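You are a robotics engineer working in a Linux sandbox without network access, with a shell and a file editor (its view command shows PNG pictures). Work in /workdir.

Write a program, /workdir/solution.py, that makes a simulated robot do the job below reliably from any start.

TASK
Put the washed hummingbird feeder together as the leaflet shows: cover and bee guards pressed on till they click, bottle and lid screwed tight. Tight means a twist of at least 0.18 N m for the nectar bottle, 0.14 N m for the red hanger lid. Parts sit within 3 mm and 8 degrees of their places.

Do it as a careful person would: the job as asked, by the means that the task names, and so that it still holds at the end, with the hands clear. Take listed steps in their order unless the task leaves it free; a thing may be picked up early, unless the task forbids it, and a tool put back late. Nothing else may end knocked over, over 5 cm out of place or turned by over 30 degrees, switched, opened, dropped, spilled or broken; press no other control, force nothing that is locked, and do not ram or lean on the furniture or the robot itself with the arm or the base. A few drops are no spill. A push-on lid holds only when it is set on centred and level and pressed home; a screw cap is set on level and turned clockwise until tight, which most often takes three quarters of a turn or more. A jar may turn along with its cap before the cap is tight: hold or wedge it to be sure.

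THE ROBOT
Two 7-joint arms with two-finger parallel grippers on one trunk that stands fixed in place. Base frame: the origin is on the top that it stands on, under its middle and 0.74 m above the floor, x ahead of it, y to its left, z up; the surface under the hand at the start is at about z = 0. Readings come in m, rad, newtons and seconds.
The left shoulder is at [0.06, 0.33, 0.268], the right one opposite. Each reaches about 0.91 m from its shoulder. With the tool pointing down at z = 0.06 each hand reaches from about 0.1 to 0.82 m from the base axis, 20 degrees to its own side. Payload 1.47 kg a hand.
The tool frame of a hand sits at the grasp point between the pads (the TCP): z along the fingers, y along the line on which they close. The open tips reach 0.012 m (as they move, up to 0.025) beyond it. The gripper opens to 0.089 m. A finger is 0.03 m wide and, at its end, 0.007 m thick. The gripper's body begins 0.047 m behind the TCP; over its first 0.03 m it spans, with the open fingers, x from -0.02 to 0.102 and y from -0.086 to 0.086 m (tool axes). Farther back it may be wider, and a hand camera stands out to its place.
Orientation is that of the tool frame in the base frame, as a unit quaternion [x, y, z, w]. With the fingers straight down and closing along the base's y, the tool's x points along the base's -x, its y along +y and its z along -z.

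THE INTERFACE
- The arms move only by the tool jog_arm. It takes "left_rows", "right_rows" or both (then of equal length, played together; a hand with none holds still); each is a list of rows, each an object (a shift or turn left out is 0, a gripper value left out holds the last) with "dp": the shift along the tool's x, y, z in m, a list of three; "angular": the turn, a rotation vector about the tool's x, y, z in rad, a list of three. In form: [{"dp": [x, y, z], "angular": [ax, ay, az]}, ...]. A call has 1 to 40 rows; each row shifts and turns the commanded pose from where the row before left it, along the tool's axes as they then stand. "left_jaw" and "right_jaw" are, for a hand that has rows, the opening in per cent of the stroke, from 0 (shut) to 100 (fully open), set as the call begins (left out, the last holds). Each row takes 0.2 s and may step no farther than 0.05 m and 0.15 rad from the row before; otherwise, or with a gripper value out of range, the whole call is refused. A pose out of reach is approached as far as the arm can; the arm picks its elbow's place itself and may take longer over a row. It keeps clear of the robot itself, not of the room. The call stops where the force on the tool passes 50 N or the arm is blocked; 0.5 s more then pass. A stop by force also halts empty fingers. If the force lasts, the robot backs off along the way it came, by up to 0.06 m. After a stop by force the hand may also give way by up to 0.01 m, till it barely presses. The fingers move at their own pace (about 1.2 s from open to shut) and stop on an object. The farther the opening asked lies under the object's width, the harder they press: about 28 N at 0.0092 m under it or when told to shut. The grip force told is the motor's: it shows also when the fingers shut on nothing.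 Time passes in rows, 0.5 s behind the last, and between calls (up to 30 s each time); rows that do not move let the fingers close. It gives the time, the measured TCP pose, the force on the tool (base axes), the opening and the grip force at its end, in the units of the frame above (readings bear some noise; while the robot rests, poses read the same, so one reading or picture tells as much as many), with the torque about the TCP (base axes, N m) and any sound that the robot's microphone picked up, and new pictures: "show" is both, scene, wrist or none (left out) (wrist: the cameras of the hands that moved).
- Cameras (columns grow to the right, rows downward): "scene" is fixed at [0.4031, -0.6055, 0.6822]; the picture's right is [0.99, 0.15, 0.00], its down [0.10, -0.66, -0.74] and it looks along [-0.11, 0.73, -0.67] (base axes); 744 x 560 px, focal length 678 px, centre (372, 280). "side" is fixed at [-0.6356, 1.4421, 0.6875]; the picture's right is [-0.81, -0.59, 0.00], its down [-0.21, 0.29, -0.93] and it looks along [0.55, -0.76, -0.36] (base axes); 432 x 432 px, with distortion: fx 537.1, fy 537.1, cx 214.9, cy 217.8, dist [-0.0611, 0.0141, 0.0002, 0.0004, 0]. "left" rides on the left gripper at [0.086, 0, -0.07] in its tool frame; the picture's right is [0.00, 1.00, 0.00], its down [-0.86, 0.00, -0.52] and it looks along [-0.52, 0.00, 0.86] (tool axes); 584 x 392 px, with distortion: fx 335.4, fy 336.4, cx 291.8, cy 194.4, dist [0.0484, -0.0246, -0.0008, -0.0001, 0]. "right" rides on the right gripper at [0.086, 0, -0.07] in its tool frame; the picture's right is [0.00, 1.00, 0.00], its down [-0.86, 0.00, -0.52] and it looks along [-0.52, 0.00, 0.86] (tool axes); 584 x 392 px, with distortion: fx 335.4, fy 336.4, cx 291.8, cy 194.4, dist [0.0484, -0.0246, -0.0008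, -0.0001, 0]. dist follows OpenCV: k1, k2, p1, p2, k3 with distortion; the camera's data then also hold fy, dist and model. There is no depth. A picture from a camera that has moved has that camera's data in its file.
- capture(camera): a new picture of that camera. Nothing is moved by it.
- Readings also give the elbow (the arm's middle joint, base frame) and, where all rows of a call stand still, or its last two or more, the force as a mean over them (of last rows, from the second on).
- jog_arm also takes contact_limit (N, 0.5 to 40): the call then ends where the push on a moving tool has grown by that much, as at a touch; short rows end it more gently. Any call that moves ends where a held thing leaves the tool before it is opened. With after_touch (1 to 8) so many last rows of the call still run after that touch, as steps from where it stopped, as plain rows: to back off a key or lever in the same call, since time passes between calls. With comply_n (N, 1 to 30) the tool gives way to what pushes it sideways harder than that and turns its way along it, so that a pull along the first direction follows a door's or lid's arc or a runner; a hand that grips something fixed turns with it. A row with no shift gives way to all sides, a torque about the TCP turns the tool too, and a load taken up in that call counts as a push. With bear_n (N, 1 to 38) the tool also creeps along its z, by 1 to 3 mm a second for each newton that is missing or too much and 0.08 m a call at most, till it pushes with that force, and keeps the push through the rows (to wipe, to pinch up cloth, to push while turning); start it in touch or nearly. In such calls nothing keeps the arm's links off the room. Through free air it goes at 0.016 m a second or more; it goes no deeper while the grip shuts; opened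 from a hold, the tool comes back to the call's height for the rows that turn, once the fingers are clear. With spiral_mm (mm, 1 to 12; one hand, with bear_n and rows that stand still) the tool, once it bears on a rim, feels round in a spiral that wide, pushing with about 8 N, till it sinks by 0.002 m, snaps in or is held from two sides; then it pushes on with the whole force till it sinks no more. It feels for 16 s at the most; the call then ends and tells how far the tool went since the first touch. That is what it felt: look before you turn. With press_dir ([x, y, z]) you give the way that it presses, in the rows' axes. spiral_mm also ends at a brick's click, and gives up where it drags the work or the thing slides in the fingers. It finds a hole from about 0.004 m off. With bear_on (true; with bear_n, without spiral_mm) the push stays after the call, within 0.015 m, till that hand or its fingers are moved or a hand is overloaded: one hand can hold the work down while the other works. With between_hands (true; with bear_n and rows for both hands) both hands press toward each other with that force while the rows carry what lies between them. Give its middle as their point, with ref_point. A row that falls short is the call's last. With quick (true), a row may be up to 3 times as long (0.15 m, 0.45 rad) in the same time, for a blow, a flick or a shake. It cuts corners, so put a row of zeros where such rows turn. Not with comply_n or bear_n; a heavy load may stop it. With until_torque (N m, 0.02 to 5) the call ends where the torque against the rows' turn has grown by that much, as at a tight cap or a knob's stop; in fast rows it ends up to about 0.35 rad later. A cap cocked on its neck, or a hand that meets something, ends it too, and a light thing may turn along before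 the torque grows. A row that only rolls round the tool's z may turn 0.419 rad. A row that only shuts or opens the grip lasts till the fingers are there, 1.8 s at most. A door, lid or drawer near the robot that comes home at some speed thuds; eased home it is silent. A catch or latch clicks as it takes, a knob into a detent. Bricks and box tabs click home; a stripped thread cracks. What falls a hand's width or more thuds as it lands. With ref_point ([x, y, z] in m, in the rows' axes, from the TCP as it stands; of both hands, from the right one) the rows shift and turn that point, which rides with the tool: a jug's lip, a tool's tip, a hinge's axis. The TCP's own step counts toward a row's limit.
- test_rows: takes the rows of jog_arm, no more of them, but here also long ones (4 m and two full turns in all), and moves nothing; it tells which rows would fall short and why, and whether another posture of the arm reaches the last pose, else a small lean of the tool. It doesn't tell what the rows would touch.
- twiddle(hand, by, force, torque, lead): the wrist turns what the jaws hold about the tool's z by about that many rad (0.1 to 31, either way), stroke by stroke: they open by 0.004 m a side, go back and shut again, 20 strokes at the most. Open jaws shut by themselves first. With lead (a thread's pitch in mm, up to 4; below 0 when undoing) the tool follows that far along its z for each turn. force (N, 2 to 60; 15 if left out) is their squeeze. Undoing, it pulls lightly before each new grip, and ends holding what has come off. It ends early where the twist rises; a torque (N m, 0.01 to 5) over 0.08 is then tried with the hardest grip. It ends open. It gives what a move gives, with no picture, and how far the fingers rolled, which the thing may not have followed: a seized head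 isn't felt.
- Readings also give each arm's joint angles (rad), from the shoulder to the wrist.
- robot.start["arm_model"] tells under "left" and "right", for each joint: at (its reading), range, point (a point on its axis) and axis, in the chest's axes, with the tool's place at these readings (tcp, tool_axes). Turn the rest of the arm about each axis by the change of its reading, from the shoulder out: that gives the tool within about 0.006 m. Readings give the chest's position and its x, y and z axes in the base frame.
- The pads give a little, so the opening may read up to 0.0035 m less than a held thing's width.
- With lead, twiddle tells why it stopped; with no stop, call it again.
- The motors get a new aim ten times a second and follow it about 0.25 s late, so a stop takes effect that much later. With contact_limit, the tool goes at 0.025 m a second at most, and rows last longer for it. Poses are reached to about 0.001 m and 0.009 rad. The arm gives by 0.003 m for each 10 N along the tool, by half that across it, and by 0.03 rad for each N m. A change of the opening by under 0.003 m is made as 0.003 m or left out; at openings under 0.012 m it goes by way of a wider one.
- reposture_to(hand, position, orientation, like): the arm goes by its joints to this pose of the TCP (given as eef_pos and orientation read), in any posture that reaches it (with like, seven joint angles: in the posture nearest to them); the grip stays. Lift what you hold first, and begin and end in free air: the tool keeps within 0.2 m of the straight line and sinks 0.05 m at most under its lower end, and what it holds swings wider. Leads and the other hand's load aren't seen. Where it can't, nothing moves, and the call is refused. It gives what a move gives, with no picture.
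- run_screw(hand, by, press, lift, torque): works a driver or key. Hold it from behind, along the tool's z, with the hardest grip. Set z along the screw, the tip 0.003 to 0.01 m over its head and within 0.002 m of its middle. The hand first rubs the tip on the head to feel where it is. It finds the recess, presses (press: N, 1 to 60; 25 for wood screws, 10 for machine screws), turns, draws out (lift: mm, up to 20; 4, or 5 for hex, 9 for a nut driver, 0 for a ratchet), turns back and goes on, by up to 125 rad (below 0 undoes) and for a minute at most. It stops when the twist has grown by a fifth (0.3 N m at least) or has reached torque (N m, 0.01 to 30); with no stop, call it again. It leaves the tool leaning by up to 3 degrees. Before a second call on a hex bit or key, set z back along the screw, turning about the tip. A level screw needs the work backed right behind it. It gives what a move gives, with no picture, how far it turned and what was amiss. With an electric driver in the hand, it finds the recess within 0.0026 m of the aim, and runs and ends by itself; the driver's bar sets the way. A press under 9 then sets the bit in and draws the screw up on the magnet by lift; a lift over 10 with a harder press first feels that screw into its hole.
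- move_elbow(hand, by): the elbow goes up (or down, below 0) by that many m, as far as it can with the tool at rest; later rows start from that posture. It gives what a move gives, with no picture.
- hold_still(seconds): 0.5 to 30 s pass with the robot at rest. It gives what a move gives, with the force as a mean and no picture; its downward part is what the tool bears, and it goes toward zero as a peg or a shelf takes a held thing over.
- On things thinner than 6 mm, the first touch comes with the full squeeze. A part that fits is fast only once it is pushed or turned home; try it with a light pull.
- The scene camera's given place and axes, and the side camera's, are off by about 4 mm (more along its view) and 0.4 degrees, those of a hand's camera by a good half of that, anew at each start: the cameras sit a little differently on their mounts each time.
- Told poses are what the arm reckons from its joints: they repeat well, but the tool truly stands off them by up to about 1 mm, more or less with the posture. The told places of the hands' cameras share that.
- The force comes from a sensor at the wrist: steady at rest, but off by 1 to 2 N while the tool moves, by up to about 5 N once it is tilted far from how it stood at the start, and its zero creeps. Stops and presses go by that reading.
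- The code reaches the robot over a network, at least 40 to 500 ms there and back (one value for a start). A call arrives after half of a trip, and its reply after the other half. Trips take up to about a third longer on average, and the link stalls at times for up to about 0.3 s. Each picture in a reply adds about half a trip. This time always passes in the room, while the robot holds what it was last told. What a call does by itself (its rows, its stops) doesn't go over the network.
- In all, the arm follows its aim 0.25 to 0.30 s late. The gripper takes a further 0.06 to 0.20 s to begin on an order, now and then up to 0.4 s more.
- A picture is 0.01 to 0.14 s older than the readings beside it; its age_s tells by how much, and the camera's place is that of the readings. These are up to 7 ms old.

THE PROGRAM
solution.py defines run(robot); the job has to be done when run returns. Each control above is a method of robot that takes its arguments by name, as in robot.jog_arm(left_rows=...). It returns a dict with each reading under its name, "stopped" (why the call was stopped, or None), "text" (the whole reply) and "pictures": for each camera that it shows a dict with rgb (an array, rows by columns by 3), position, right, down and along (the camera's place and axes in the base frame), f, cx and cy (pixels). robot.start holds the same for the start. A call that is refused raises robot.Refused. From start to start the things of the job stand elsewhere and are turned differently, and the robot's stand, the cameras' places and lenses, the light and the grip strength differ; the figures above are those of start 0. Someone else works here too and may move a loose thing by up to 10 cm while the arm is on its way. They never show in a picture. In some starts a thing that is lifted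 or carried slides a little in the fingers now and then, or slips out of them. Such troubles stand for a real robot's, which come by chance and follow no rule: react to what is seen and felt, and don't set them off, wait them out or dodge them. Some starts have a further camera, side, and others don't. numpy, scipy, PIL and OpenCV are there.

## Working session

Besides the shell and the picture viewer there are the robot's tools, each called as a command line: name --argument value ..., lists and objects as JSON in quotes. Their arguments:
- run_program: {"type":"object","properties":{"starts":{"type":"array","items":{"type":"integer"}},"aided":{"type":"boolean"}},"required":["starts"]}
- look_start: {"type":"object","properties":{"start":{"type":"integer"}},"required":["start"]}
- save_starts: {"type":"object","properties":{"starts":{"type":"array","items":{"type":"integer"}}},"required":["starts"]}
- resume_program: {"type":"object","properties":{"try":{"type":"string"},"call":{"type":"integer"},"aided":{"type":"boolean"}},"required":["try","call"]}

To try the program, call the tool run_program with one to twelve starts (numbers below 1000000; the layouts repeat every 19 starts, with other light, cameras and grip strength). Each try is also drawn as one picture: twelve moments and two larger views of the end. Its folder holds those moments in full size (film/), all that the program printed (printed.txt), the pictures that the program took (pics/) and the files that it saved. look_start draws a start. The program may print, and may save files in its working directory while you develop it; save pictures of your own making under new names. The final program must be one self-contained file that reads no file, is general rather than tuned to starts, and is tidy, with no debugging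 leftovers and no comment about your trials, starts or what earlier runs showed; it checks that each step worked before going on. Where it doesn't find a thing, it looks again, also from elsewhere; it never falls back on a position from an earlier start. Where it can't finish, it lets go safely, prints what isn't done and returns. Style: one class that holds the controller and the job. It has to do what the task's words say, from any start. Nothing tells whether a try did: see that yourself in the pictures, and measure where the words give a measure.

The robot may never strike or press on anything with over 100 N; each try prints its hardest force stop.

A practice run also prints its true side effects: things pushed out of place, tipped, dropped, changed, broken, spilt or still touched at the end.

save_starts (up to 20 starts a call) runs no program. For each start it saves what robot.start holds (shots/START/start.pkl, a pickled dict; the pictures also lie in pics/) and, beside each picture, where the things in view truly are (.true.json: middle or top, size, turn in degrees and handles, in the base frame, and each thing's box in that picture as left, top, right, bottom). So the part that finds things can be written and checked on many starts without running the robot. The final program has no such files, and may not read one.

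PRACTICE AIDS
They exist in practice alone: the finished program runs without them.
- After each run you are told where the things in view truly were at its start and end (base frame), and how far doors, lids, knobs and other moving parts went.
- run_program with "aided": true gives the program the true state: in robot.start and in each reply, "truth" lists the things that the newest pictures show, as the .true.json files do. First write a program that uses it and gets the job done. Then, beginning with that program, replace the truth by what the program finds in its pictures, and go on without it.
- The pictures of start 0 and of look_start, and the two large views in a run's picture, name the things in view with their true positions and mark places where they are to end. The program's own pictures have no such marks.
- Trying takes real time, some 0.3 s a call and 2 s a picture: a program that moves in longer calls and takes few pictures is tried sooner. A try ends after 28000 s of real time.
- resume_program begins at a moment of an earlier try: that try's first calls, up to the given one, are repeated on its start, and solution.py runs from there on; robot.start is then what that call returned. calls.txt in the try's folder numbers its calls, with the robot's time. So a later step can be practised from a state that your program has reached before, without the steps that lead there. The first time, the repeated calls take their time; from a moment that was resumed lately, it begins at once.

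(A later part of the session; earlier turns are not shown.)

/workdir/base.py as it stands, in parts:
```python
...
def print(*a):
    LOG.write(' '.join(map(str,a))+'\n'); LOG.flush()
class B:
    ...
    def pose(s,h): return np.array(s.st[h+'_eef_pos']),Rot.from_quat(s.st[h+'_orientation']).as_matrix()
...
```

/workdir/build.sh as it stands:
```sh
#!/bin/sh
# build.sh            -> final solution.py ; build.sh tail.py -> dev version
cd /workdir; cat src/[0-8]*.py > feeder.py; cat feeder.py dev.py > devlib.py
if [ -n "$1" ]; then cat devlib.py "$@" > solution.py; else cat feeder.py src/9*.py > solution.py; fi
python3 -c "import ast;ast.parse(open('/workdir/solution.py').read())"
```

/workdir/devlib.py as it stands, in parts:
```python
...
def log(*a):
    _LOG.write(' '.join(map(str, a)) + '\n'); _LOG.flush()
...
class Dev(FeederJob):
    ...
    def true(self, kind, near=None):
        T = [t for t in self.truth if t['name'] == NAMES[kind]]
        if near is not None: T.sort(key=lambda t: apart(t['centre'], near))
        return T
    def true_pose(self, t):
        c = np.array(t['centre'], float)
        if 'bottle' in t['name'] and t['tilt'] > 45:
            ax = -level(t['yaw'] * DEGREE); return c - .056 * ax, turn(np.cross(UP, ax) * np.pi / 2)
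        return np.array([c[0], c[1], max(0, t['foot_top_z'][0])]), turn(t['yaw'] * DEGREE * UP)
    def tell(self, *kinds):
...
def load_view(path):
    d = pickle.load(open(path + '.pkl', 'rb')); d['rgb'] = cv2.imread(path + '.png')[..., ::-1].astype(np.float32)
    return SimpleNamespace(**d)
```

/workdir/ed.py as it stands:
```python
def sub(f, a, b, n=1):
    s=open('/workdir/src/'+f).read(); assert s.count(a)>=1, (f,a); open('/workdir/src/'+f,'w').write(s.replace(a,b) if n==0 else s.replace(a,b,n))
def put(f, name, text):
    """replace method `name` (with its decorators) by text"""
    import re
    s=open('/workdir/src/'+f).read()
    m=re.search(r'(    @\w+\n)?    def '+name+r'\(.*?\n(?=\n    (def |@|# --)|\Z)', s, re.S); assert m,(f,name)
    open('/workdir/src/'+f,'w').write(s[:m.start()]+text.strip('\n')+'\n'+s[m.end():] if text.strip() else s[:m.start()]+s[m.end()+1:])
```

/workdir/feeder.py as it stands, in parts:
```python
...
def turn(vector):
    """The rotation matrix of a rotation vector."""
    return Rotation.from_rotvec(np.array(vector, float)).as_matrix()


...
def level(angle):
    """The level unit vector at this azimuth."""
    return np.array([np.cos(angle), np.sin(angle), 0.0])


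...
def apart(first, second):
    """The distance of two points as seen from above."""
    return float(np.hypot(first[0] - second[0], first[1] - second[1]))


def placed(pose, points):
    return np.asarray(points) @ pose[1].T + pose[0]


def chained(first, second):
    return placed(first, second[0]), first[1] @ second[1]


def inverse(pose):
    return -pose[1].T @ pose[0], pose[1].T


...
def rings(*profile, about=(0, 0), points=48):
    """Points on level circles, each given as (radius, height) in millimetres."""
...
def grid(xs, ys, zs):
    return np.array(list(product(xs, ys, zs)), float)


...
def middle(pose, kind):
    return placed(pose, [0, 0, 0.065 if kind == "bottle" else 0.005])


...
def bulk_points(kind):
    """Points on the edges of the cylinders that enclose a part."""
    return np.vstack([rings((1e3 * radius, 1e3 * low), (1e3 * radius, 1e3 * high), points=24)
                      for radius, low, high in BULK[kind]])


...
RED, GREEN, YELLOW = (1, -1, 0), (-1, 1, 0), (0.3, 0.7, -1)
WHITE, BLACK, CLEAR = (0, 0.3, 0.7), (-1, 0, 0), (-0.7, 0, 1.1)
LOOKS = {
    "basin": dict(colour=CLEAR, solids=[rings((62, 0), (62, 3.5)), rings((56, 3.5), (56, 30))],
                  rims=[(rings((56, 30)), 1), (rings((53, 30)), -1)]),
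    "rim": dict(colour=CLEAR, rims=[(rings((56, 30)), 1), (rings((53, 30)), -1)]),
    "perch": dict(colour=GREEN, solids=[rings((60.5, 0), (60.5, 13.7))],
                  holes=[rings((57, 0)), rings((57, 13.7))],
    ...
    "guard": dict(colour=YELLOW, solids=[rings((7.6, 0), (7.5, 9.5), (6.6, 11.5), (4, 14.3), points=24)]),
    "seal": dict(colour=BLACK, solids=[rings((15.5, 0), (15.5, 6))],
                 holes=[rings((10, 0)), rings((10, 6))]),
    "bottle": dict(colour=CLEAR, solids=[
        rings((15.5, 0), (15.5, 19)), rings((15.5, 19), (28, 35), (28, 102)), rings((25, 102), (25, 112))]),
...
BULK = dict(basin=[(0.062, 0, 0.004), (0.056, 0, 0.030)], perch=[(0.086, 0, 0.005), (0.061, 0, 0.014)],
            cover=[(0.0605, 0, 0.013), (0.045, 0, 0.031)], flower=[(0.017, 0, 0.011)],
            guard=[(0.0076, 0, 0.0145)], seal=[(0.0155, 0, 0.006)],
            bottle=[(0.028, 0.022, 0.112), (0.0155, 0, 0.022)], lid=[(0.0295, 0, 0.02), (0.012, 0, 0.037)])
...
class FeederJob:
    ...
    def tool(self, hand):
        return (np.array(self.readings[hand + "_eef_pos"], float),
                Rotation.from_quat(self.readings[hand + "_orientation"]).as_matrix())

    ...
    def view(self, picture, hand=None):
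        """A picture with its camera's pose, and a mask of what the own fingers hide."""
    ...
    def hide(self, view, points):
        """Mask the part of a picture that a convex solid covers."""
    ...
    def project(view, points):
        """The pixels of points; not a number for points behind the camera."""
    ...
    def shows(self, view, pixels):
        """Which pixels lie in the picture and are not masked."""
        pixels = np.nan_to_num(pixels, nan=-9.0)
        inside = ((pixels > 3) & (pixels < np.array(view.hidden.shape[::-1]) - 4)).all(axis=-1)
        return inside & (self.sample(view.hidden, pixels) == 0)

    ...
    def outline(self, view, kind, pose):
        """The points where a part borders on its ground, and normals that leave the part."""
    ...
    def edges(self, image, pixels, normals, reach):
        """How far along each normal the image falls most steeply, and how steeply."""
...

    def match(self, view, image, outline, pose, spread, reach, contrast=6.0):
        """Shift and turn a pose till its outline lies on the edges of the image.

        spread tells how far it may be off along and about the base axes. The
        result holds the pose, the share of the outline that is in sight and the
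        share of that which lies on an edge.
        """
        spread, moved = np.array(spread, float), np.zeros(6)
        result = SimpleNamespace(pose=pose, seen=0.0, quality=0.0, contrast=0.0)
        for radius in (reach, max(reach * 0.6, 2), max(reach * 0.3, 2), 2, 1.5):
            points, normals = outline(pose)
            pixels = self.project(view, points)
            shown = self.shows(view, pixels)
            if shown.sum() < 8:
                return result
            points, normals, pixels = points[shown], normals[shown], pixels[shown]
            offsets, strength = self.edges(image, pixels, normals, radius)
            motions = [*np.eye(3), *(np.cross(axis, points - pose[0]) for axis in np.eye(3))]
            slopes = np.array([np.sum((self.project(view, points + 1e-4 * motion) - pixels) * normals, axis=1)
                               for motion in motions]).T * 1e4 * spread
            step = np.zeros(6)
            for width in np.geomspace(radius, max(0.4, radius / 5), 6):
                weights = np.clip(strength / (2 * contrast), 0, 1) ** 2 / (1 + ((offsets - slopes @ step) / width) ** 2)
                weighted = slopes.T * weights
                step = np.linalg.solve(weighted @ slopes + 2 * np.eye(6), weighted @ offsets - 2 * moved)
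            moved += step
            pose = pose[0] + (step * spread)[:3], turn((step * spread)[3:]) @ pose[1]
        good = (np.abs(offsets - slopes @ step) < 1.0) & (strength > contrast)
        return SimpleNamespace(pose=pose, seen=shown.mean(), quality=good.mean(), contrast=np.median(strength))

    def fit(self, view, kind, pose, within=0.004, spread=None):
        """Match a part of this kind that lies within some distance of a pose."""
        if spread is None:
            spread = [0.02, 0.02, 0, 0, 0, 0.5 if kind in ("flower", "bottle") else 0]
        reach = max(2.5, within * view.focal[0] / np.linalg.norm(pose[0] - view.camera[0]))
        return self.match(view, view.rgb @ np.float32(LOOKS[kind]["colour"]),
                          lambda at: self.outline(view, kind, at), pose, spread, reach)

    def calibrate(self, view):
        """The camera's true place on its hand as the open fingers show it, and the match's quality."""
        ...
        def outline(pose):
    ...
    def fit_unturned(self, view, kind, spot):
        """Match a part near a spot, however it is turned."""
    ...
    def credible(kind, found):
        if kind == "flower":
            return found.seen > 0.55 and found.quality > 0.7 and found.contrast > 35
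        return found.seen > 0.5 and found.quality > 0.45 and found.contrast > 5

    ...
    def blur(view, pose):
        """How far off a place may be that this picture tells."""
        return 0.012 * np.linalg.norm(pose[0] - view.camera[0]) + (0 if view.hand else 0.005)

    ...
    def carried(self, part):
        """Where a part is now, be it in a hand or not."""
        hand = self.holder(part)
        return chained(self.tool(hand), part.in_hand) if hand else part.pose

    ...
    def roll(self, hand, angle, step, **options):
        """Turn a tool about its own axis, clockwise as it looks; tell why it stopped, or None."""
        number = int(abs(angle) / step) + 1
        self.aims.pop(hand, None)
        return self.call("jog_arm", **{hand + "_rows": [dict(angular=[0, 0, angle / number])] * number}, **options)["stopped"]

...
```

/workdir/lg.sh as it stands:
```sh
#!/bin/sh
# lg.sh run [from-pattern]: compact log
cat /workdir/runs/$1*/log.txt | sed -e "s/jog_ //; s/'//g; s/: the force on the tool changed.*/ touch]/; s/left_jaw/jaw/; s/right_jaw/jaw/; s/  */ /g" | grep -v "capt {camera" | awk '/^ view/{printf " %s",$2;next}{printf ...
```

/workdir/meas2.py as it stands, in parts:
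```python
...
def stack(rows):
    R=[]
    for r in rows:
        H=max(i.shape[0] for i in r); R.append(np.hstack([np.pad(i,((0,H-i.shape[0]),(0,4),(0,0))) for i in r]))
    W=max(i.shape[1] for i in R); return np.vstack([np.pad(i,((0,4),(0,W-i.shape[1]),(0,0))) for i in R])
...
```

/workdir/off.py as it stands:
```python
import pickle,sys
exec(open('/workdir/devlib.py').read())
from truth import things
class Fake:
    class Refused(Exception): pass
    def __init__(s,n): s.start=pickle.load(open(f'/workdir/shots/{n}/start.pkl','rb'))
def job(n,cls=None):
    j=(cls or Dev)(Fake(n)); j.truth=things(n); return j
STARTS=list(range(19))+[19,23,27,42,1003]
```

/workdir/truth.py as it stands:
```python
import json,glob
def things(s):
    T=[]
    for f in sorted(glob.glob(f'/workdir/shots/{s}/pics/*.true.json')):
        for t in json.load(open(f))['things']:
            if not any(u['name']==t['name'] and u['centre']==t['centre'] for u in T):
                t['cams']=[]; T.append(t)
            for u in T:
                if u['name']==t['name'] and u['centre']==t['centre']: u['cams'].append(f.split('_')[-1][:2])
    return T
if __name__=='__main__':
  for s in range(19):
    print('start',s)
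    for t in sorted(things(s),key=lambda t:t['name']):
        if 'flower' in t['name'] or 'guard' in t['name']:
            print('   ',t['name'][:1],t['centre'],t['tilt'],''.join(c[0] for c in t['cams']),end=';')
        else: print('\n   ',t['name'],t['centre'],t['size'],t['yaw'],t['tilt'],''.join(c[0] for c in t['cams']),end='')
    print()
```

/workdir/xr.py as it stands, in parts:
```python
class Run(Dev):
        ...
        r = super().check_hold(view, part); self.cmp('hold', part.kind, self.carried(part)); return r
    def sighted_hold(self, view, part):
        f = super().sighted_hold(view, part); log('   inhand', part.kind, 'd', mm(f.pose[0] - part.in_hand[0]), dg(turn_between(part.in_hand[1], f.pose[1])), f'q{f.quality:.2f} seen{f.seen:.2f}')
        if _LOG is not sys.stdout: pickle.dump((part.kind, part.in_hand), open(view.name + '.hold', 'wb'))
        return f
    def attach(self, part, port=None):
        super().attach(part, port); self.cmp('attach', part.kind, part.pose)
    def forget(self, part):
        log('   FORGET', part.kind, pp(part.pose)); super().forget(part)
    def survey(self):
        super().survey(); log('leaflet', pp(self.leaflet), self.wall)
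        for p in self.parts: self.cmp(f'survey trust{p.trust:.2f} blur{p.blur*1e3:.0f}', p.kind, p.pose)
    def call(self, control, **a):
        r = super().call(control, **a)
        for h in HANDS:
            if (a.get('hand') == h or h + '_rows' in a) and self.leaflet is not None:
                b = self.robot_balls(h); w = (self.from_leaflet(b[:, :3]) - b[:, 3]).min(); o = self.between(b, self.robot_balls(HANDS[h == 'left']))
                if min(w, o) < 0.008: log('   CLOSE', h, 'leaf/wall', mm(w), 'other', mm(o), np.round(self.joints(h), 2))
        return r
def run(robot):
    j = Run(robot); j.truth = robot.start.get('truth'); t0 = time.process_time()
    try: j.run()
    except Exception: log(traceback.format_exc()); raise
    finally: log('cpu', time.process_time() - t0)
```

```bash
cd /workdir && W=150 ./lg.sh 021_start6 | sed -e 's/ F\[[^]]*\] T\[[^]]*\]//' | grep -E "hold bottle|measure bottle|##" | cut -c1-125 | sed -n '1,24p'
```

```text
 measure bottle [676.5 -55. 28. ] r[ 8.1 -89.7 8.1] true-own [-0.4 -1. -0. ] yaw -10.0 tilt 90
 hold bottle [676.3 -54.9 107.9] r[ 8.4 -89.7 8.4] true-own [-0.3 -0.7 0. ] yaw 104.0 tilt 90
 hold bottle [ 704.7 -119.5 108. ] r[ -0.1 -89.9 0.3] true-own [ 0.3 -0.4 -0.1] yaw 88.0 tilt 90
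 measure bottle [ 705.9 -115.8 28. ] r[ 0.1 -90. -0.1] true-own [ 0.1 -0.2 -0. ] yaw 90.0 tilt 90
 hold bottle [ 704.7 -115.6 108. ] r[ 0.2 -90. 0.1] true-own [ 1.3 -0.2 -0.1] yaw 90.0 tilt 90
 hold bottle [459.8 -42.7 72. ] r[ 0. -0.1 0.1] true-own [-0.7 -0.2 -0. ] yaw 9.0 tilt 0
 hold bottle [459.6 -43.6 72.4] r[ -0.1 -0.1 -75. ] true-own [ 0.5 1.4 -6.4] yaw -64.0 tilt 4
 hold bottle [459.2 -42.3 72.4] r[ -0. 0.1 -90. ] true-own [ 0.7 5.3 -13.4] yaw -79.0 tilt 12
 hold bottle [459.2 -43.2 71.9] r[ -0. -0.1 -90. ] true-own [ 0.9 5.1 -12.9] yaw -79.0 tilt 12
 hold bottle [459. -43.1 72.8] r[ -0.1 0.1 -90.2] true-own [ 0.8 7.2 -14.8] yaw -79.0 tilt 15
 hold bottle [460.4 -43. 72.2] r[ 0.1 -0.1 -90. ] true-own [ 0.7 7.1 -15.2] yaw -78.0 tilt 15
## Setback in placing bottle 1 of 1: the bottle does not get lined up with its place
 hold bottle [ 379.6 -325.3 108.3] r[-65.7 -66.2 -71.6] true-own [ 0.5 -15.5 -7.7] yaw -60.0 tilt 71
 measure bottle [ 380.7 -329.7 28. ] r[-90. 0.2 -0.2] true-own [ 0.1 0.7 -0. ] yaw 0.0 tilt 90
 hold bottle [ 380.6 -328.8 108.4] r[-90.2 0.3 0. ] true-own [ 0.3 -0.2 -0.2] yaw 1.0 tilt 90
 hold bottle [459.8 -42.8 72.3] r[-0.2 0.1 -0. ] true-own [ 0.1 0.5 -5.3] yaw -79.0 tilt 2
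 hold bottle [459.6 -43.1 72.4] r[-0.1 0.1 -0.1] true-own [ 0.3 1. -5.4] yaw -79.0 tilt 2
 hold bottle [459.5 -43. 72. ] r[ 0.2 -0. -0. ] true-own [ 0.6 0.2 -6. ] yaw -79.0 tilt 3
 hold bottle [459.2 -42.2 72.5] r[ 0.2 -0. -0. ] true-own [ 0.9 0.4 -5.5] yaw -79.0 tilt 3
 hold bottle [459.9 -42.9 72.2] r[0.1 0. 0.1] true-own [ 0.1 0. -6.2] yaw -79.0 tilt 3
 hold bottle [459.5 -43.3 72.2] r[-0. -0.1 0. ] true-own [ 0.6 -0.7 -10.2] yaw -79.0 tilt 3
## Setback in placing bottle 1 of 1: the bottle does not get lined up with its place
 hold bottle [ 379.4 -325.6 107.8] r[-85.6 -0.1 -0.3] true-own [ 0.5 -10.2 -0.1] yaw -35.0 tilt 82
 measure bottle [ 380.5 -331. 28. ] r[-87.7 23.8 23.3] true-own [ 0.2 1. -0. ] yaw 0.0 tilt 90
```

```bash
cd /workdir && cat > t3.py <<'E'
from off import *
import glob
j=job(0)
files=[]
for f in sorted(glob.glob('runs/02[01]*/v*.hold')):
    k,h=pickle.load(open(f,'rb'))
    if k=='bottle': files.append((f[:-5],h))
files=[f for i,f in enumerate(files) if 'start2' not in f[0] or i%3==0]
def fit3(v,h,col,mode):
    b=SimpleNamespace(**{**vars(v),'camera':chained(inverse(v.tool),v.camera)})
    img=v.rgb@np.float32(col); out=[]
    for s,a in product((-.008,0,.008),(-.12,0,.12)):
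        p=chained((s*h[1][:,2],turn([0,a,0])),h)
        f=j.match(b,img,lambda at:j.outline(b,'bottle',at),p,[.01,.0005,.01,.005,.15,.005],8,contrast=mode)
        out.append(f)
    return max(out,key=lambda f:f.quality)
for col,mode in ((CLEAR,4),((-1,0,1),2),((-1,0,1.1),3)):
    R=[]
    for f,h in files:
        v=load_view(f); j.truth=v.truth; t=j.true('bottle')[0]
        r=fit3(v,h,col,mode); w=chained(v.tool,r.pose); c=placed(w,[0,0,.056]); tilt=np.degrees(np.arccos(w[1][2,2]))
        e=v.tool[1].T@(np.array(t['centre'])-c); e=r.pose[1].T@e
        R.append((np.hypot(*e[:2])*1e3,abs(e[2])*1e3,abs(tilt-t['tilt']) if t['tilt']<60 else 0,r.quality))
    R=np.array(R); print(col,mode,len(R),'\n',np.percentile(R,[0,10,50,90,100],axis=0).round(2))
    print([ (files[i][0][14:],R[i].round(1).tolist()) for i in np.argsort(-R[:,0]-R[:,2])[:4]])
E
time python3 t3.py
```

```text
(-0.7, 0, 1.1) 4 57 
 [[0.14 0.17 0.   0.46]
 [0.4  0.38 0.   0.57]
 [0.7  1.04 1.15 0.7 ]
 [1.26 2.02 3.47 0.87]
 [2.51 4.78 6.73 0.92]]
[('6/v108', [0.9, 3.5, 6.7, 0.5]), ('2/v093', [0.5, 4.8, 5.8, 0.7]), ('6/v180', [1.1, 1.4, 4.9, 0.6]), ('0/v083', [0.7, 1.5, 4.9, 0.7])]
(-1, 0, 1) 2 57 
 [[0.06 0.02 0.   0.56]
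 [0.22 0.1  0.   0.73]
 [0.61 0.47 0.77 0.82]
 [0.89 1.45 1.69 0.88]
 [1.46 4.28 6.81 0.93]]
[('6/v108', [0.7, 4.3, 6.8, 0.6]), ('6/v176', [0.6, 0.6, 2.3, 0.8]), ('2/v105', [0.7, 0.6, 2.1, 0.8]), ('6/v155', [0.9, 0.3, 1.5, 0.8])]
(-1, 0, 1.1) 3 57 
 [[0.01 0.01 0.   0.53]
 [0.22 0.1  0.   0.72]
 [0.66 0.6  0.65 0.79]
 [0.93 1.31 1.8  0.87]
 [1.21 4.66 8.45 0.91]]
[('6/v106', [1.2, 4.7, 8.5, 0.5]), ('2/v093', [0.9, 0.9, 2.2, 0.8]), ('6/v170', [0.9, 0.3, 2.0, 0.8]), ('6/v102', [0.8, 0.2, 2.1, 0.8])]
real	0m16.425s
user	0m16.292s
sys	0m0.156s
```

```bash
cd /workdir && cat > t4.py <<'E'
from off import *
import glob,collections,random
random.seed(1); rng=np.random.default_rng(0)
class J(Dev):
    mode=None
    def match(s,view,image,outline,pose,spread,reach,contrast=6.0):
        if s.mode:
            pts,n=outline(pose); px=s.project(view,pts)+(reach+3)*n; sh=s.shows(view,px)
            if sh.sum()>7: contrast=float(np.clip(s.mode[0]*np.median(s.edges(image,px[sh],n[sh],1.5)[1]),s.mode[1],s.mode[2]))
        s.c=contrast
        return super().match(view,image,outline,pose,spread,reach,contrast)
j=job(0,J); cases=[]
for d in sorted(glob.glob('runs/02[01]*')):
    fs=sorted(glob.glob(d+'/v*.pkl'))[:110]
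    for f in fs:
        v=pickle.load(open(f,'rb'))
        if not v['hand'] or not v['truth'] or os.path.exists(f[:-3]+'hold'): continue
        j.truth=v['truth']; vv=SimpleNamespace(**v)
        for k in ('basin','bottle','perch','seal'):
            for t in j.true(k):
                if t['foot_top_z'][0]>0.002 or (k=='bottle' and t['tilt']<80) or v['gap']<0.06: continue
                if k=='basin' and any(apart(p['centre'],t['centre'])<.02 for p in j.true('perch')): continue
                tp=j.true_pose(t); px=j.project(vv,placed(tp,bulk_points(k)))
                if j.shows(vv,px).mean()>.8: cases.append((k,f[:-4],tp,np.linalg.norm(tp[0]-v['camera'][0])<.27))
random.shuffle(cases); n=collections.Counter(); sel=[]
for c in cases:
    n[c[0],c[3]]+=1
    if n[c[0],c[3]]<=22: sel.append(c)
for mode,col in ((None,CLEAR),((3,2.5,6),CLEAR),((3,2.,6),(-1,0,1.1))):
    j.mode=mode; R=collections.defaultdict(list); LOOKS['bottle']['colour']=LOOKS['basin']['colour']=col
    rng=np.random.default_rng(0)
    for k,f,tp,near in sel:
        v=load_view(f); a=j.fit_unturned(v,k,middle(tp,k)*[1,1,0]); c=j.c
        b=j.fit_unturned(v,k,middle(tp,k)*[1,1,0]+(BULK[k][0][0]*2+.02+.06*(k=='bottle'))*level(rng.uniform(0,7)))
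        R[k,near].append((a.quality,b.quality*(b.seen>.5),c,a.contrast,apart(placed(a.pose,[0,0,.056*(k=='bottle')]),placed(tp,[0,0,.056*(k=='bottle')]))*1e3))
    print(mode,col)
    for k in sorted(R):
        a=np.array(R[k]); print('  ',k,len(a),'true',np.percentile(a[:,0],[0,10,50]).round(2),'false',np.percentile(a[:,1],[50,90,100]).round(2),'thr',np.percentile(a[:,2],[0,50,100]).round(1),'con',a[:,3].min().round(1),'err',np.percentile(a[:,4],[50,100]).round(1))
E
time python3 t4.py
```

```text
None (-0.7, 0, 1.1)
   ('basin', np.False_) 22 true [0.58 0.67 0.8 ] false [0.01 0.07 0.1 ] thr [6. 6. 6.] con 8.7 err [1.5 4.2]
   ('basin', np.True_) 4 true [0.73 0.73 0.74] false [0. 0. 0.] thr [6. 6. 6.] con 9.7 err [0.4 1. ]
   ('bottle', np.False_) 22 true [0.65 0.81 0.98] false [0.04 0.17 0.39] thr [6. 6. 6.] con 8.0 err [ 1.9 10.4]
   ('bottle', np.True_) 22 true [0.21 0.24 0.81] false [0.   0.08 0.14] thr [6. 6. 6.] con 1.6 err [0.6 1.9]
   ('perch', np.False_) 14 true [0.79 0.9  0.93] false [0. 0. 0.] thr [6. 6. 6.] con 13.4 err [1.7 3.4]
   ('perch', np.True_) 21 true [0.65 0.69 0.74] false [0.   0.   0.12] thr [6. 6. 6.] con 12.1 err [0.7 1.2]
   ('seal', np.False_) 22 true [0.52 0.72 0.85] false [0.   0.09 0.14] thr [6. 6. 6.] con 8.2 err [1.2 8.6]
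   ('seal', np.True_) 22 true [0.44 0.53 0.73] false [0.   0.06 0.08] thr [6. 6. 6.] con 4.5 err [1.  1.9]
(3, 2.5, 6) (-0.7, 0, 1.1)
   ('basin', np.False_) 22 true [0.65 0.73 0.87] false [0.02 0.08 0.1 ] thr [2.5 2.7 4.9] con 8.8 err [1.5 4.2]
   ('basin', np.True_) 4 true [0.78 0.79 0.82] false [0.   0.04 0.06] thr [2.5 2.8 3.1] con 9.7 err [0.5 0.9]
   ('bottle', np.False_) 22 true [0.69 0.82 0.98] false [0.1  0.19 0.39] thr [2.5 2.6 4.3] con 7.9 err [ 1.9 10.4]
   ('bottle', np.True_) 22 true [0.35 0.55 0.83] false [0.   0.08 0.19] thr [2.5 2.5 4.4] con 2.7 err [ 0.7 15.5]
   ('perch', np.False_) 14 true [0.83 0.93 0.94] false [0.   0.02 0.02] thr [2.5 2.5 4.2] con 13.4 err [1.7 3.4]
   ('perch', np.True_) 21 true [0.72 0.76 0.81] false [0.   0.02 0.06] thr [2.5 2.5 3.9] con 12.2 err [0.7 1.1]
   ('seal', np.False_) 22 true [0.52 0.72 0.85] false [0.14 0.26 0.36] thr [5.5 6.  6. ] con 8.2 err [1.2 8.7]
   ('seal', np.True_) 22 true [0.46 0.53 0.73] false [0.06 0.21 0.44] thr [6. 6. 6.] con 4.5 err [1.  1.9]
(3, 2.0, 6) (-1, 0, 1.1)
   ('basin', np.False_) 22 true [0.58 0.65 0.77] false [0.02 0.07 0.08] thr [2.  2.6 4.6] con 8.2 err [1.5 4.2]
   ('basin', np.True_) 4 true [0.76 0.77 0.78] false [0.   0.04 0.06] thr [2.  2.6 3.2] con 8.7 err [0.4 0.9]
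   ('bottle', np.False_) 22 true [0.69 0.87 0.99] false [0.07 0.2  0.32] thr [2.  2.5 3.7] con 8.9 err [ 1.9 10.3]
   ('bottle', np.True_) 22 true [0.35 0.56 0.86] false [0.   0.11 0.26] thr [2.  2.3 3.8] con 2.8 err [0.5 1.3]
   ('perch', np.False_) 14 true [0.83 0.93 0.94] false [0.   0.02 0.02] thr [2.  2.  4.2] con 13.4 err [1.7 3.4]
   ('perch', np.True_) 21 true [0.72 0.77 0.82] false [0.   0.03 0.06] thr [2.  2.1 3.9] con 12.2 err [0.7 1.1]
   ('seal', np.False_) 22 true [0.52 0.72 0.85] false [0.15 0.26 0.43] thr [5.5 6.  6. ] con 8.2 err [1.2 8.7]
   ('seal', np.True_) 22 true [0.46 0.53 0.73] false [0.09 0.26 0.45] thr [6. 6. 6.] con 4.5 err [1.  1.9]
real	0m59.684s
user	0m58.289s
sys	0m0.383s
```

```bash
cd /workdir && cat ed.py && cp -r src src_021 && cat > p1.py <<'E'
from ed import *
sub('30_see','''    def match(self, view, image, outline, pose, spread, reach, contrast=6.0):
        """Shift and turn a pose till its outline lies on the edges of the image.

        spread tells how far it may be off along and about the base axes. The
        result holds the pose, the share of the outline that is in sight and the
        share of that which lies on an edge.
        """''','''    def match(self, view, image, outline, pose, spread, reach, contrast=6.0, grain=1.0):
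        """Shift and turn a pose till its outline lies on the edges of the image.

        spread tells how far it may be off along and about the base axes, reach how
        far the edges may lie, in grains of so many pixels. The result holds the
        pose, the share of the outline that is in sight and the share of that which
        lies on an edge.
        """''')
sub('30_see','self.edges(image, pixels, normals, radius)','self.edges(image, pixels, grain * normals, radius)')
sub('30_see','for motion in motions]).T * 1e4 * spread','for motion in motions]).T * 1e4 * spread / grain')
put('30_see','fit','''    def fit(self, view, kind, pose, within=0.004, spread=None):
        """Match a part of this kind that lies within some distance of a pose."""
        if spread is None:
            spread = [0.02, 0.02, 0, 0, 0, 0.5 if kind in ("flower", "bottle") else 0]
        scale = view.focal[0] / np.linalg.norm(middle(pose, kind) - view.camera[0])
        grain = max(1.0, 0.0005 * scale)
        return self.match(view, view.rgb @ np.float32(LOOKS[kind]["colour"]), lambda at: self.outline(view, kind, at),
                          pose, spread, max(2.5, within * scale / grain), LOOKS[kind].get("contrast", 6), grain)
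''')
sub('00_head','"bottle": dict(colour=CLEAR, solids=[','"bottle": dict(colour=BLUISH, contrast=3, solids=[')
sub('00_head','WHITE, BLACK, CLEAR = (0, 0.3, 0.7), (-1, 0, 0), (-0.7, 0, 1.1)','WHITE, BLACK, CLEAR, BLUISH = (0, 0.3, 0.7), (-1, 0, 0), (-0.7, 0, 1.1), (-1, 0, 1.1)')
sub('00_head','"basin": dict(colour=CLEAR, solids=[rings((62, 0), (62, 3.5)), rings((56, 3.5), (56, 30))],','"basin": dict(colour=CLEAR, contrast=4, solids=[rings((62, 0), (62, 3.5)), rings((56, 3.5), (56, 30))],')
sub('00_head','"rim": dict(colour=CLEAR, rims','"rim": dict(colour=CLEAR, contrast=4, rims')
sub('00_head','"seal": dict(colour=BLACK, solids','"seal": dict(colour=BLACK, contrast=4.5, solids')
sub('40_find','found.quality > 0.45 and found.contrast > 5','found.quality > 0.45')
E
python3 p1.py && ./build.sh xr.py && sed -i 's/^for mode,col in .*/for mode,col in ((None,CLEAR),):/; s/; LOOKS\[.bottle.\].*//; s/contrast=6.0):/contrast=6.0,grain=1):/; s/spread,reach,contrast)/spread,reach,contrast,grain)/' t4.py && python3 t4.py; cat t_det.py | head -30; python3 t_det.py 2>&1 | tail -28 | cut -c1-200
```

```text
def sub(f, a, b, n=1):
    s=open('/workdir/src/'+f).read(); assert s.count(a)>=1, (f,a); open('/workdir/src/'+f,'w').write(s.replace(a,b) if n==0 else s.replace(a,b,n))
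def put(f, name, text):
    """replace method `name` (with its decorators) by text"""
    import re
    s=open('/workdir/src/'+f).read()
    m=re.search(r'(    @\w+\n)?    def '+name+r'\(.*?\n(?=\n    (def |@|# --)|\Z)', s, re.S); assert m,(f,name)
    open('/workdir/src/'+f,'w').write(s[:m.start()]+text.strip('\n')+'\n'+s[m.end():] if text.strip() else s[:m.start()]+s[m.end()+1:])
exec(open('/workdir/off.py').read())
from collections import defaultdict
TP=defaultdict(list);FP=defaultdict(list);FN=defaultdict(list); tt=0; nv=0
for n in STARTS:
    j=job(n); P=j.readings['pictures']; T=[t for t in j.truth if t['name']=='leaflet'][0]; j.leaflet=(np.r_[T['centre'][:2],0],turn(T['yaw']*DEGREE*UP))
    for c in ('scene','left','right'):
        t0=time.time(); v=j.screen(j.view(P[c],c if c in HANDS else None)); got=[]; nv+=1
        for k,spot,st in j.blobs(v):
            m=j.fit_unturned(v,k,spot); mid=middle(SimpleNamespace(kind=k,pose=m.pose)); t=j.true(k,mid)[0]; e=apart(t['centre'],mid)
            row=(round(float(st),1),round(float(m.quality),2),round(float(m.seen),2),round(float(m.contrast)),n,c[:2],*mm(mid[:2]).astype(int).tolist())
            if m.seen<.55: got.append(t); continue
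            if e<(.045 if k=='bottle' else .025 if c!='side' else .05): TP[k].append(row); got.append(t)
            else: FP[k].append(row)
        tt+=time.time()-t0
        for k in COUNT:
            for t in j.true(k):
                if t not in got and j.shows(v,j.project(v,np.array([t['centre']]))).all(): FN[k].append(f'{n}{c[:2]}')
print(tt/nv)
for k in COUNT:
    print('==',k,len(TP[k]),'FP',len(FP[k]),'FN',FN[k])
    print('  low q',sorted(TP[k],key=lambda r:r[1])[:7]); print('  low st',sorted(TP[k])[:4]); print('  FP',sorted(FP[k],key=lambda r:-r[1])[:8])
Traceback (most recent call last):
  File "/workdir/t_det.py", line 8, in <module>
    for k,spot,st in j.blobs(v):
                     ~~~~~~~^^^
  File "<string>", line 893, in blobs
  File "<string>", line 380, in from_leaflet
TypeError: 'NoneType' object is not subscriptableTraceback (most recent call last):
  File "/workdir/p1.py", line 2, in <module>
    sub('30_see','''    def match(self, view, image, outline, pose, spread, reach, contrast=6.0):
    ~~~^^^^^^^^^^^^^^^^^^^^^^^^^^^^^^^^^^^^^^^^^^^^^^^^^^^^^^^^^^^^^^^^^^^^^^^^^^^^^^^^^^^^^^^^^^
            """Shift and turn a pose till its outline lies on the edges of the image.
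            ^^^^^^^^^^^^^^^^^^^^^^^^^^^^^^^^^^^^^^^^^^^^^^^^^^^^^^^^^^^^^^^^^^^^^^^^^
    ...<10 lines>...
            lies on an edge.
            ^^^^^^^^^^^^^^^^
            """''')
            ^^^^^^^
  File "/workdir/ed.py", line 2, in sub
    s=open('/workdir/src/'+f).read(); assert s.count(a)>=1, (f,a); open('/workdir/src/'+f,'w').write(s.replace(a,b) if n==0 else s.replace(a,b,n))
      ~~~~^^^^^^^^^^^^^^^^^^^
FileNotFoundError: [Errno 2] No such file or directory: '/workdir/src/30_see'
```

```bash
cd /workdir && sed -i "s#'/workdir/src/'+f#'/workdir/src/'+f.replace('.py','')+'.py'#g" ed.py && python3 p1.py && ./build.sh xr.py && sed -i 's/^for mode,col in .*/for mode,col in ((None,CLEAR),):/; s/; LOOKS\[.bottle.\].*//; s/contrast=6.0):/contrast=6.0,grain=1):/; s/spread,reach,contrast)/spread,reach,contrast,grain)/' t4.py && python3 t4.py; sed -i 's/j.leaflet=(np.r_\[T\[.centre.\]\[:2\],0\],turn(T\[.yaw.\]\*DEGREE\*UP))/j.note_leaflet((np.r_[T["centre"][:2],0],turn(T["yaw"]*DEGREE*UP)))/; s/middle(SimpleNamespace(kind=k,pose=m.pose))/middle(m.pose,k)/' t_det.py;  python3 t_det.py 2>&1 | grep -A3 -E "bottle|basin|seal" | cut -c1-260
```

```text
None (-0.7, 0, 1.1)
   ('basin', np.False_) 22 true [0.59 0.72 0.86] false [0.01 0.07 0.09] thr [4. 4. 4.] con 8.8 err [1.5 4.2]
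   ('basin', np.True_) 4 true [0.78 0.79 0.81] false [0.   0.01 0.01] thr [4. 4. 4.] con 9.7 err [0.5 0.9]
   ('bottle', np.False_) 22 true [0.76 0.88 0.99] false [0.05 0.24 0.32] thr [3. 3. 3.] con 9.0 err [ 1.9 10.3]
   ('bottle', np.True_) 22 true [0.34 0.51 0.86] false [0.   0.1  0.21] thr [3. 3. 3.] con 3.1 err [ 0.6 34.4]
   ('perch', np.False_) 14 true [0.79 0.9  0.93] false [0. 0. 0.] thr [6. 6. 6.] con 13.4 err [1.7 3.4]
   ('perch', np.True_) 21 true [0.65 0.69 0.74] false [0.   0.   0.12] thr [6. 6. 6.] con 12.1 err [0.7 1.2]
   ('seal', np.False_) 22 true [0.59 0.71 0.85] false [0.1  0.2  0.25] thr [4.5 4.5 4.5] con 8.3 err [1.1 8.8]
   ('seal', np.True_) 22 true [0.48 0.55 0.79] false [0.   0.09 0.15] thr [4.5 4.5 4.5] con 4.5 err [1.  1.9]
== basin 40 FP 175 FN ['7sc', '10ri']
  low q [(3.8, 0.43, 0.86, 9, 1003, 'le', 552, -17), (3.8, 0.59, 0.83, 17, 9, 'ri', 474, 22), (2.3, 0.62, 0.79, 9, 6, 'le', 454, -33), (3.1, 0.66, 0.83, 14, 4, 'le', 597, 0), (1.8, 0.69, 0.76, 7, 42, 'le', 598, -1), (4.4, 0.72, 0.81, 20, 4, 'ri', 600, -2), (2.
  low st [(1.8, 0.69, 0.76, 7, 42, 'le', 598, -1), (2.0, 0.74, 0.68, 9, 0, 'sc', 341, 228), (2.0, 0.78, 1.0, 11, 19, 'sc', 345, 233), (2.2, 0.73, 1.0, 13, 27, 'sc', 358, 237)]
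  FP [(1.4, 0.7, 0.65, 17, 1003, 'ri', 795, 55), (2.4, 0.43, 0.85, 14, 7, 'sc', 208, 90), (3.5, 0.33, 0.56, 4, 16, 'sc', 100, 555), (2.3, 0.29, 1.0, 4, 7, 'sc', 467, -8), (1.4, 0.27, 0.82, 2, 23, 'le', 573, 13), (4.7, 0.23, 0.86, 1, 4, 'ri', 795, -289), (1.5, 
--
== seal 37 FP 99 FN []
  low q [(2.0, 0.65, 1.0, 11, 18, 'sc', 341, -150), (1.6, 0.74, 0.72, 27, 12, 'sc', 89, -36), (2.5, 0.78, 1.0, 18, 13, 'le', 745, -10), (2.5, 0.78, 1.0, 14, 13, 'ri', 753, -11), (2.3, 0.8, 1.0, 14, 17, 'ri', 394, -395), (2.4, 0.81, 1.0, 13, 4, 'le', 691, 119),
  low st [(1.6, 0.74, 0.72, 27, 12, 'sc', 89, -36), (1.6, 0.98, 1.0, 12, 5, 'sc', 229, -193), (1.8, 0.93, 1.0, 25, 14, 'sc', 759, -188), (1.8, 1.0, 1.0, 32, 9, 'sc', 643, -91)]
  FP [(1.9, 0.69, 1.0, 58, 27, 'sc', 300, 93), (1.2, 0.67, 1.0, 21, 6, 'sc', 246, -151), (1.0, 0.66, 1.0, 15, 5, 'sc', 274, 328), (1.3, 0.64, 1.0, 38, 17, 'sc', 259, 338), (1.0, 0.63, 1.0, 12, 1, 'sc', 307, 431), (1.3, 0.62, 0.7, 9, 1, 'le', 313, 437), (1.1, 0
== bottle 47 FP 179 FN ['7sc']
  low q [(2.5, 0.35, 1.0, 2, 13, 'ri', 581, -216), (1.9, 0.45, 0.8, 5, 13, 'le', 562, -215), (3.8, 0.62, 1.0, 14, 14, 'ri', 549, 88), (2.1, 0.66, 1.0, 14, 9, 'ri', 662, -213), (3.1, 0.66, 1.0, 14, 14, 'le', 555, 93), (2.3, 0.7, 1.0, 16, 0, 'sc', 353, 20), (2.0
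  low st [(1.5, 0.87, 0.69, 8, 6, 'le', 615, -64), (1.6, 1.0, 1.0, 17, 17, 'sc', 479, -253), (1.8, 0.84, 0.69, 16, 9, 'le', 672, -209), (1.8, 0.86, 1.0, 14, 42, 'ri', 786, -285)]
  FP [(2.3, 0.55, 0.62, 4, 3, 'sc', 725, -163), (1.5, 0.53, 0.78, 9, 0, 'sc', 337, 186), (1.7, 0.47, 1.0, 7, 19, 'sc', 343, 192), (2.1, 0.45, 0.73, 7, 23, 'ri', 853, -86), (2.1, 0.43, 1.0, 8, 7, 'sc', 434, -104), (2.8, 0.41, 0.67, 3, 6, 'sc', 671, 206), (1.4, 
```

```bash
cd /workdir && sed -i '/^for mode,col/,$d' t4.py && cat > t5.py <<'E'
exec(open('t4.py').read())
R=[]
for k,f,tp,near in cases:
    if k=='bottle' and near:
        v=load_view(f); a=j.fit_unturned(v,k,middle(tp,k)*[1,1,0]); R.append((a.quality,apart(placed(a.pose,[0,0,.056]),placed(tp,[0,0,.056]))*1e3,f,a.pose,a.contrast))
R.sort(key=lambda r:r[0]); print(len(R)); ims=[]; seen=set()
for r in R[:14]: print(round(r[0],2),round(r[1],1),r[2],round(r[4],1))
for r in R:
    if r[2][:-5] in seen and r[1]<5: continue
    seen.add(r[2][:-5]); v=load_view(r[2]); im=v.rgb[...,::-1].astype(np.uint8).copy()
    for p in j.project(v,j.outline(v,'bottle',r[3])[0])[::2]: cv2.circle(im,tuple(np.round(p).astype(int)),0,(0,0,255),-1)
    ims.append(im[::-1,::-1][:,142:442])
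cv2.imwrite('pics/m1.png',np.hstack(ims[:4]))
E
python3 t5.py
```

```text
23
0.34 34.4 runs/021_start0/v025 3.1
0.48 0.1 runs/021_start12/v104 4.6
0.51 0.4 runs/021_start12/v108 4.6
0.53 0.4 runs/021_start12/v110 4.9
0.53 0.3 runs/021_start12/v106 4.7
0.69 1.0 runs/021_start6/v094 11.2
0.75 1.2 runs/021_start6/v093 11.0
0.76 0.4 runs/021_start6/v099 10.3
0.83 0.9 runs/021_start2/v080 11.5
0.84 0.7 runs/021_start2/v081 11.8
0.85 0.8 runs/021_start2/v086 14.0
0.88 0.8 runs/021_start2/v085 14.8
0.89 0.3 runs/021_start0/v080 7.8
0.9 1.0 runs/021_start15/v039 18.7
```

View /workdir/pics/m1.png

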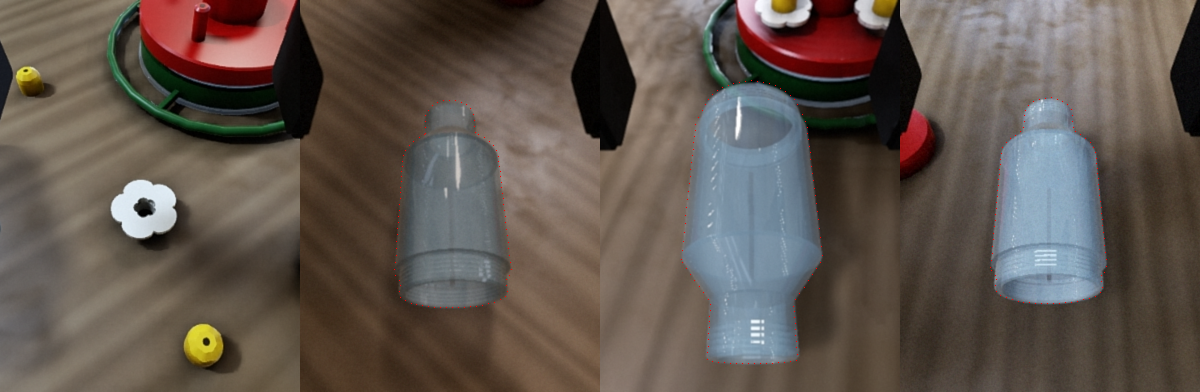

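```bash
cd /workdir && cat > p2.py <<'E'
from ed import *
put('50_hold','sighted_hold','''    def sighted_hold(self, view, part):
        """How a large part sits in the fingers, as a picture shows it."""
        def fit(pose):
            return self.fit(own, part.kind, pose, 0.003, spread)

        own = SimpleNamespace(**{**vars(view), "camera": chained(inverse(view.tool), view.camera)})
        spread = [0.01, 0.0005, 0.01, 0.005, 0.15, 0.005] if part.kind == "bottle" else [0.003] * 3 + [0.05] * 3
        best = fit(part.in_hand)
        for _ in range(3 * (part.kind == "bottle" or best.quality < 0.45)):
            slides = [(shift, turn([0, angle, 0])) for shift in grid((-0.004, 0.004), (0,), (-0.004, 0.004))
                      for angle in (-0.09, 0.09)]
            best = max([best] + [fit(chained(slide, best.pose)) for slide in slides], key=lambda found: found.quality)
        return best

    def steadiness(self, view, part):
        """The share of a held part's edges that lie where they lay when it was gripped."""
        def slopes(picture):
            image = cv2.GaussianBlur(picture.rgb @ np.float32(LOOKS[part.kind]["colour"]), (0, 0), 1)
            return np.stack(np.gradient(image), axis=-1)[area]

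        own = SimpleNamespace(**{**vars(view), "hidden": 0 * view.hidden})
        self.hide(own, placed(self.carried(part), bulk_points(part.kind)))
        area = own.hidden > view.hidden
        before, now = slopes(part.gripped), slopes(view)
        sizes = np.linalg.norm(before, axis=1), np.linalg.norm(now, axis=1)
        same = (np.sum(before * now, axis=1) > 0.8 * sizes[0] * sizes[1]) & (sizes[1] > 0.3 * sizes[0])
        return same[sizes[0] > 0.5 * np.percentile(sizes[0], 99)].mean()
''')
E
python3 p2.py && ./build.sh xr.py && cat > t6.py <<'E'
from off import *
import glob,collections,re
j=job(0); R=collections.defaultdict(list)
for d in sorted(glob.glob('runs/021*')):
    L=open(d+'/log.txt').read().split('\n'); ref=None; last=None
    for i,l in enumerate(L):
        if l.strip().startswith('view'): prev,last=last,l.split()[1]; continue
        if 'contact_limit\': 6' in l: ref='next'
        m=re.match(r'\s+hold (\w+) .*true-own \[(.*?)\] yaw (\S+) tilt (\S+)',l)
        if m and m[1] in ('flower','guard','seal','lid','cover'):
            if ref=='next': ref=prev; e0=None
            k,h=pickle.load(open(f'{d}/{last}.hold','rb')); v=load_view(f'{d}/{last}'); part=SimpleNamespace(kind=k,in_hand=h,gripped=load_view(f'{d}/{ref}'))
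            j.carried=lambda p: chained(v.tool,h)
            e=np.array(m[2].split(),float); R[k,bool(np.abs(e).max()>2.1)].append((round(float(j.steadiness(v,part)),2),d[-2:],last))
for k in sorted(R): print(k,len(R[k]),sorted(R[k])[:6],np.median([r[0] for r in R[k]]))
E
python3 t6.py
```

```text
('cover', False) 16 [(0.71, 't9', 'v031'), (0.85, 't0', 'v023'), (0.89, '10', 'v024'), (0.89, '15', 'v029'), (0.9, 't2', 'v019'), (0.92, 't6', 'v022')] 0.97
('flower', False) 61 [(0.14, '10', 'v056'), (0.41, 't2', 'v037'), (0.6, 't9', 'v047'), (0.66, 't0', 'v041'), (0.67, 't2', 'v043'), (0.69, 't6', 'v046')] 0.88
('flower', True) 5 [(0.05, '10', 'v040'), (0.1, 't9', 'v053'), (0.6, '10', 'v055'), (0.85, '10', 'v054'), (0.95, 't0', 'v034')] 0.6
('guard', False) 49 [(0.3, 't0', 'v059'), (0.32, '12', 'v068'), (0.32, 't0', 'v065'), (0.37, 't6', 'v080'), (0.42, 't6', 'v058'), (0.44, '10', 'v078')] 0.83
('lid', False) 2 [(0.94, 't0', 'v090'), (0.98, 't0', 'v091')] 0.96
('seal', False) 14 [(0.74, '12', 'v097'), (0.75, '12', 'v096'), (0.78, '12', 'v102'), (0.81, '12', 'v101'), (0.95, 't2', 'v078'), (0.97, '12', 'v090')] 0.985
```

```bash
cd /workdir && cat > t7.py <<'E'
import cv2,numpy as np,sys
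fs=['0/v057','0/v059','12/v066','12/v068','2/v035','2/v037','10/v038','10/v040']
ims=[cv2.resize(cv2.imread(f'runs/021_start{f}.png')[::-1,::-1][90:250,212:372],None,fx=1.8,fy=1.8) for f in fs]
cv2.imwrite('pics/m1.png',np.vstack([np.hstack(ims[:4]),np.hstack(ims[4:])]))
E
python3 t7.py
```

```text
(no output)
```

View /workdir/pics/m1.png

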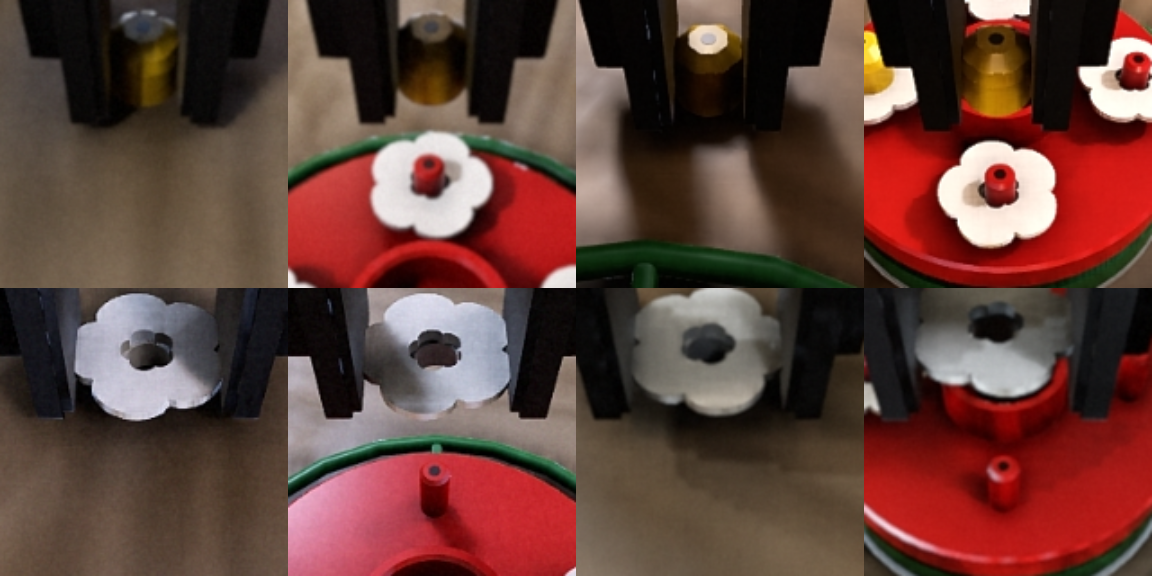

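```bash
cd /workdir && cat > p2.py <<'E'
from ed import *
put('50_hold','steadiness','''    def steadiness(self, view, part):
        """How well a held part's edges lie where they lay when it was gripped, less how well they do elsewhere."""
        def ridges(picture):
            slopes = np.linalg.norm(np.gradient(cv2.GaussianBlur(np.sqrt(picture.rgb), (0, 0), 1), axis=0), axis=2)
            slopes = slopes / (slopes + 0.3)
            return slopes - cv2.blur(slopes, (1, 13))

        own = SimpleNamespace(**{**vars(view), "hidden": 0 * view.hidden})
        self.hide(own, placed(self.carried(part), bulk_points(part.kind)))
        area, shifts = own.hidden > view.hidden, np.arange(-25, 26)
        before, now = ridges(part.gripped)[area], ridges(view)
        likeness = np.array([np.corrcoef(before, np.roll(now, shift, axis=0)[area])[0, 1] for shift in shifts])
        return likeness[np.abs(shifts) < 3].max() - likeness[np.abs(shifts) > 3].max()
''')
E
python3 p2.py && ./build.sh xr.py && python3 t6.py
```

```text
('cover', False) 16 [(0.23, 't9', 'v031'), (0.24, '15', 'v029'), (0.27, 't2', 'v019'), (0.31, 't0', 'v023'), (0.34, 't6', 'v022'), (0.36, 't2', 'v018')] 0.405
('flower', False) 61 [(-0.1, '10', 'v056'), (0.28, 't6', 'v034'), (0.33, 't6', 'v046'), (0.34, 't0', 'v041'), (0.36, 't9', 'v047'), (0.38, '10', 'v046')] 0.56
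('flower', True) 5 [(-0.55, 't9', 'v053'), (-0.29, '10', 'v040'), (0.14, '10', 'v055'), (0.52, '10', 'v054'), (0.71, 't0', 'v034')] 0.14
('guard', False) 49 [(-0.08, 't0', 'v065'), (-0.01, '12', 'v061'), (0.07, 't2', 'v055'), (0.12, '10', 'v078'), (0.12, '12', 'v085'), (0.12, 't2', 'v049')] 0.3
('lid', False) 2 [(0.3, 't0', 'v091'), (0.35, 't0', 'v090')] 0.32499999999999996
('seal', False) 14 [(0.07, 't0', 'v076'), (0.1, 't6', 'v085'), (0.11, 't6', 'v086'), (0.12, 't0', 'v077'), (0.17, '12', 'v102'), (0.23, 't6', 'v090')] 0.25
```

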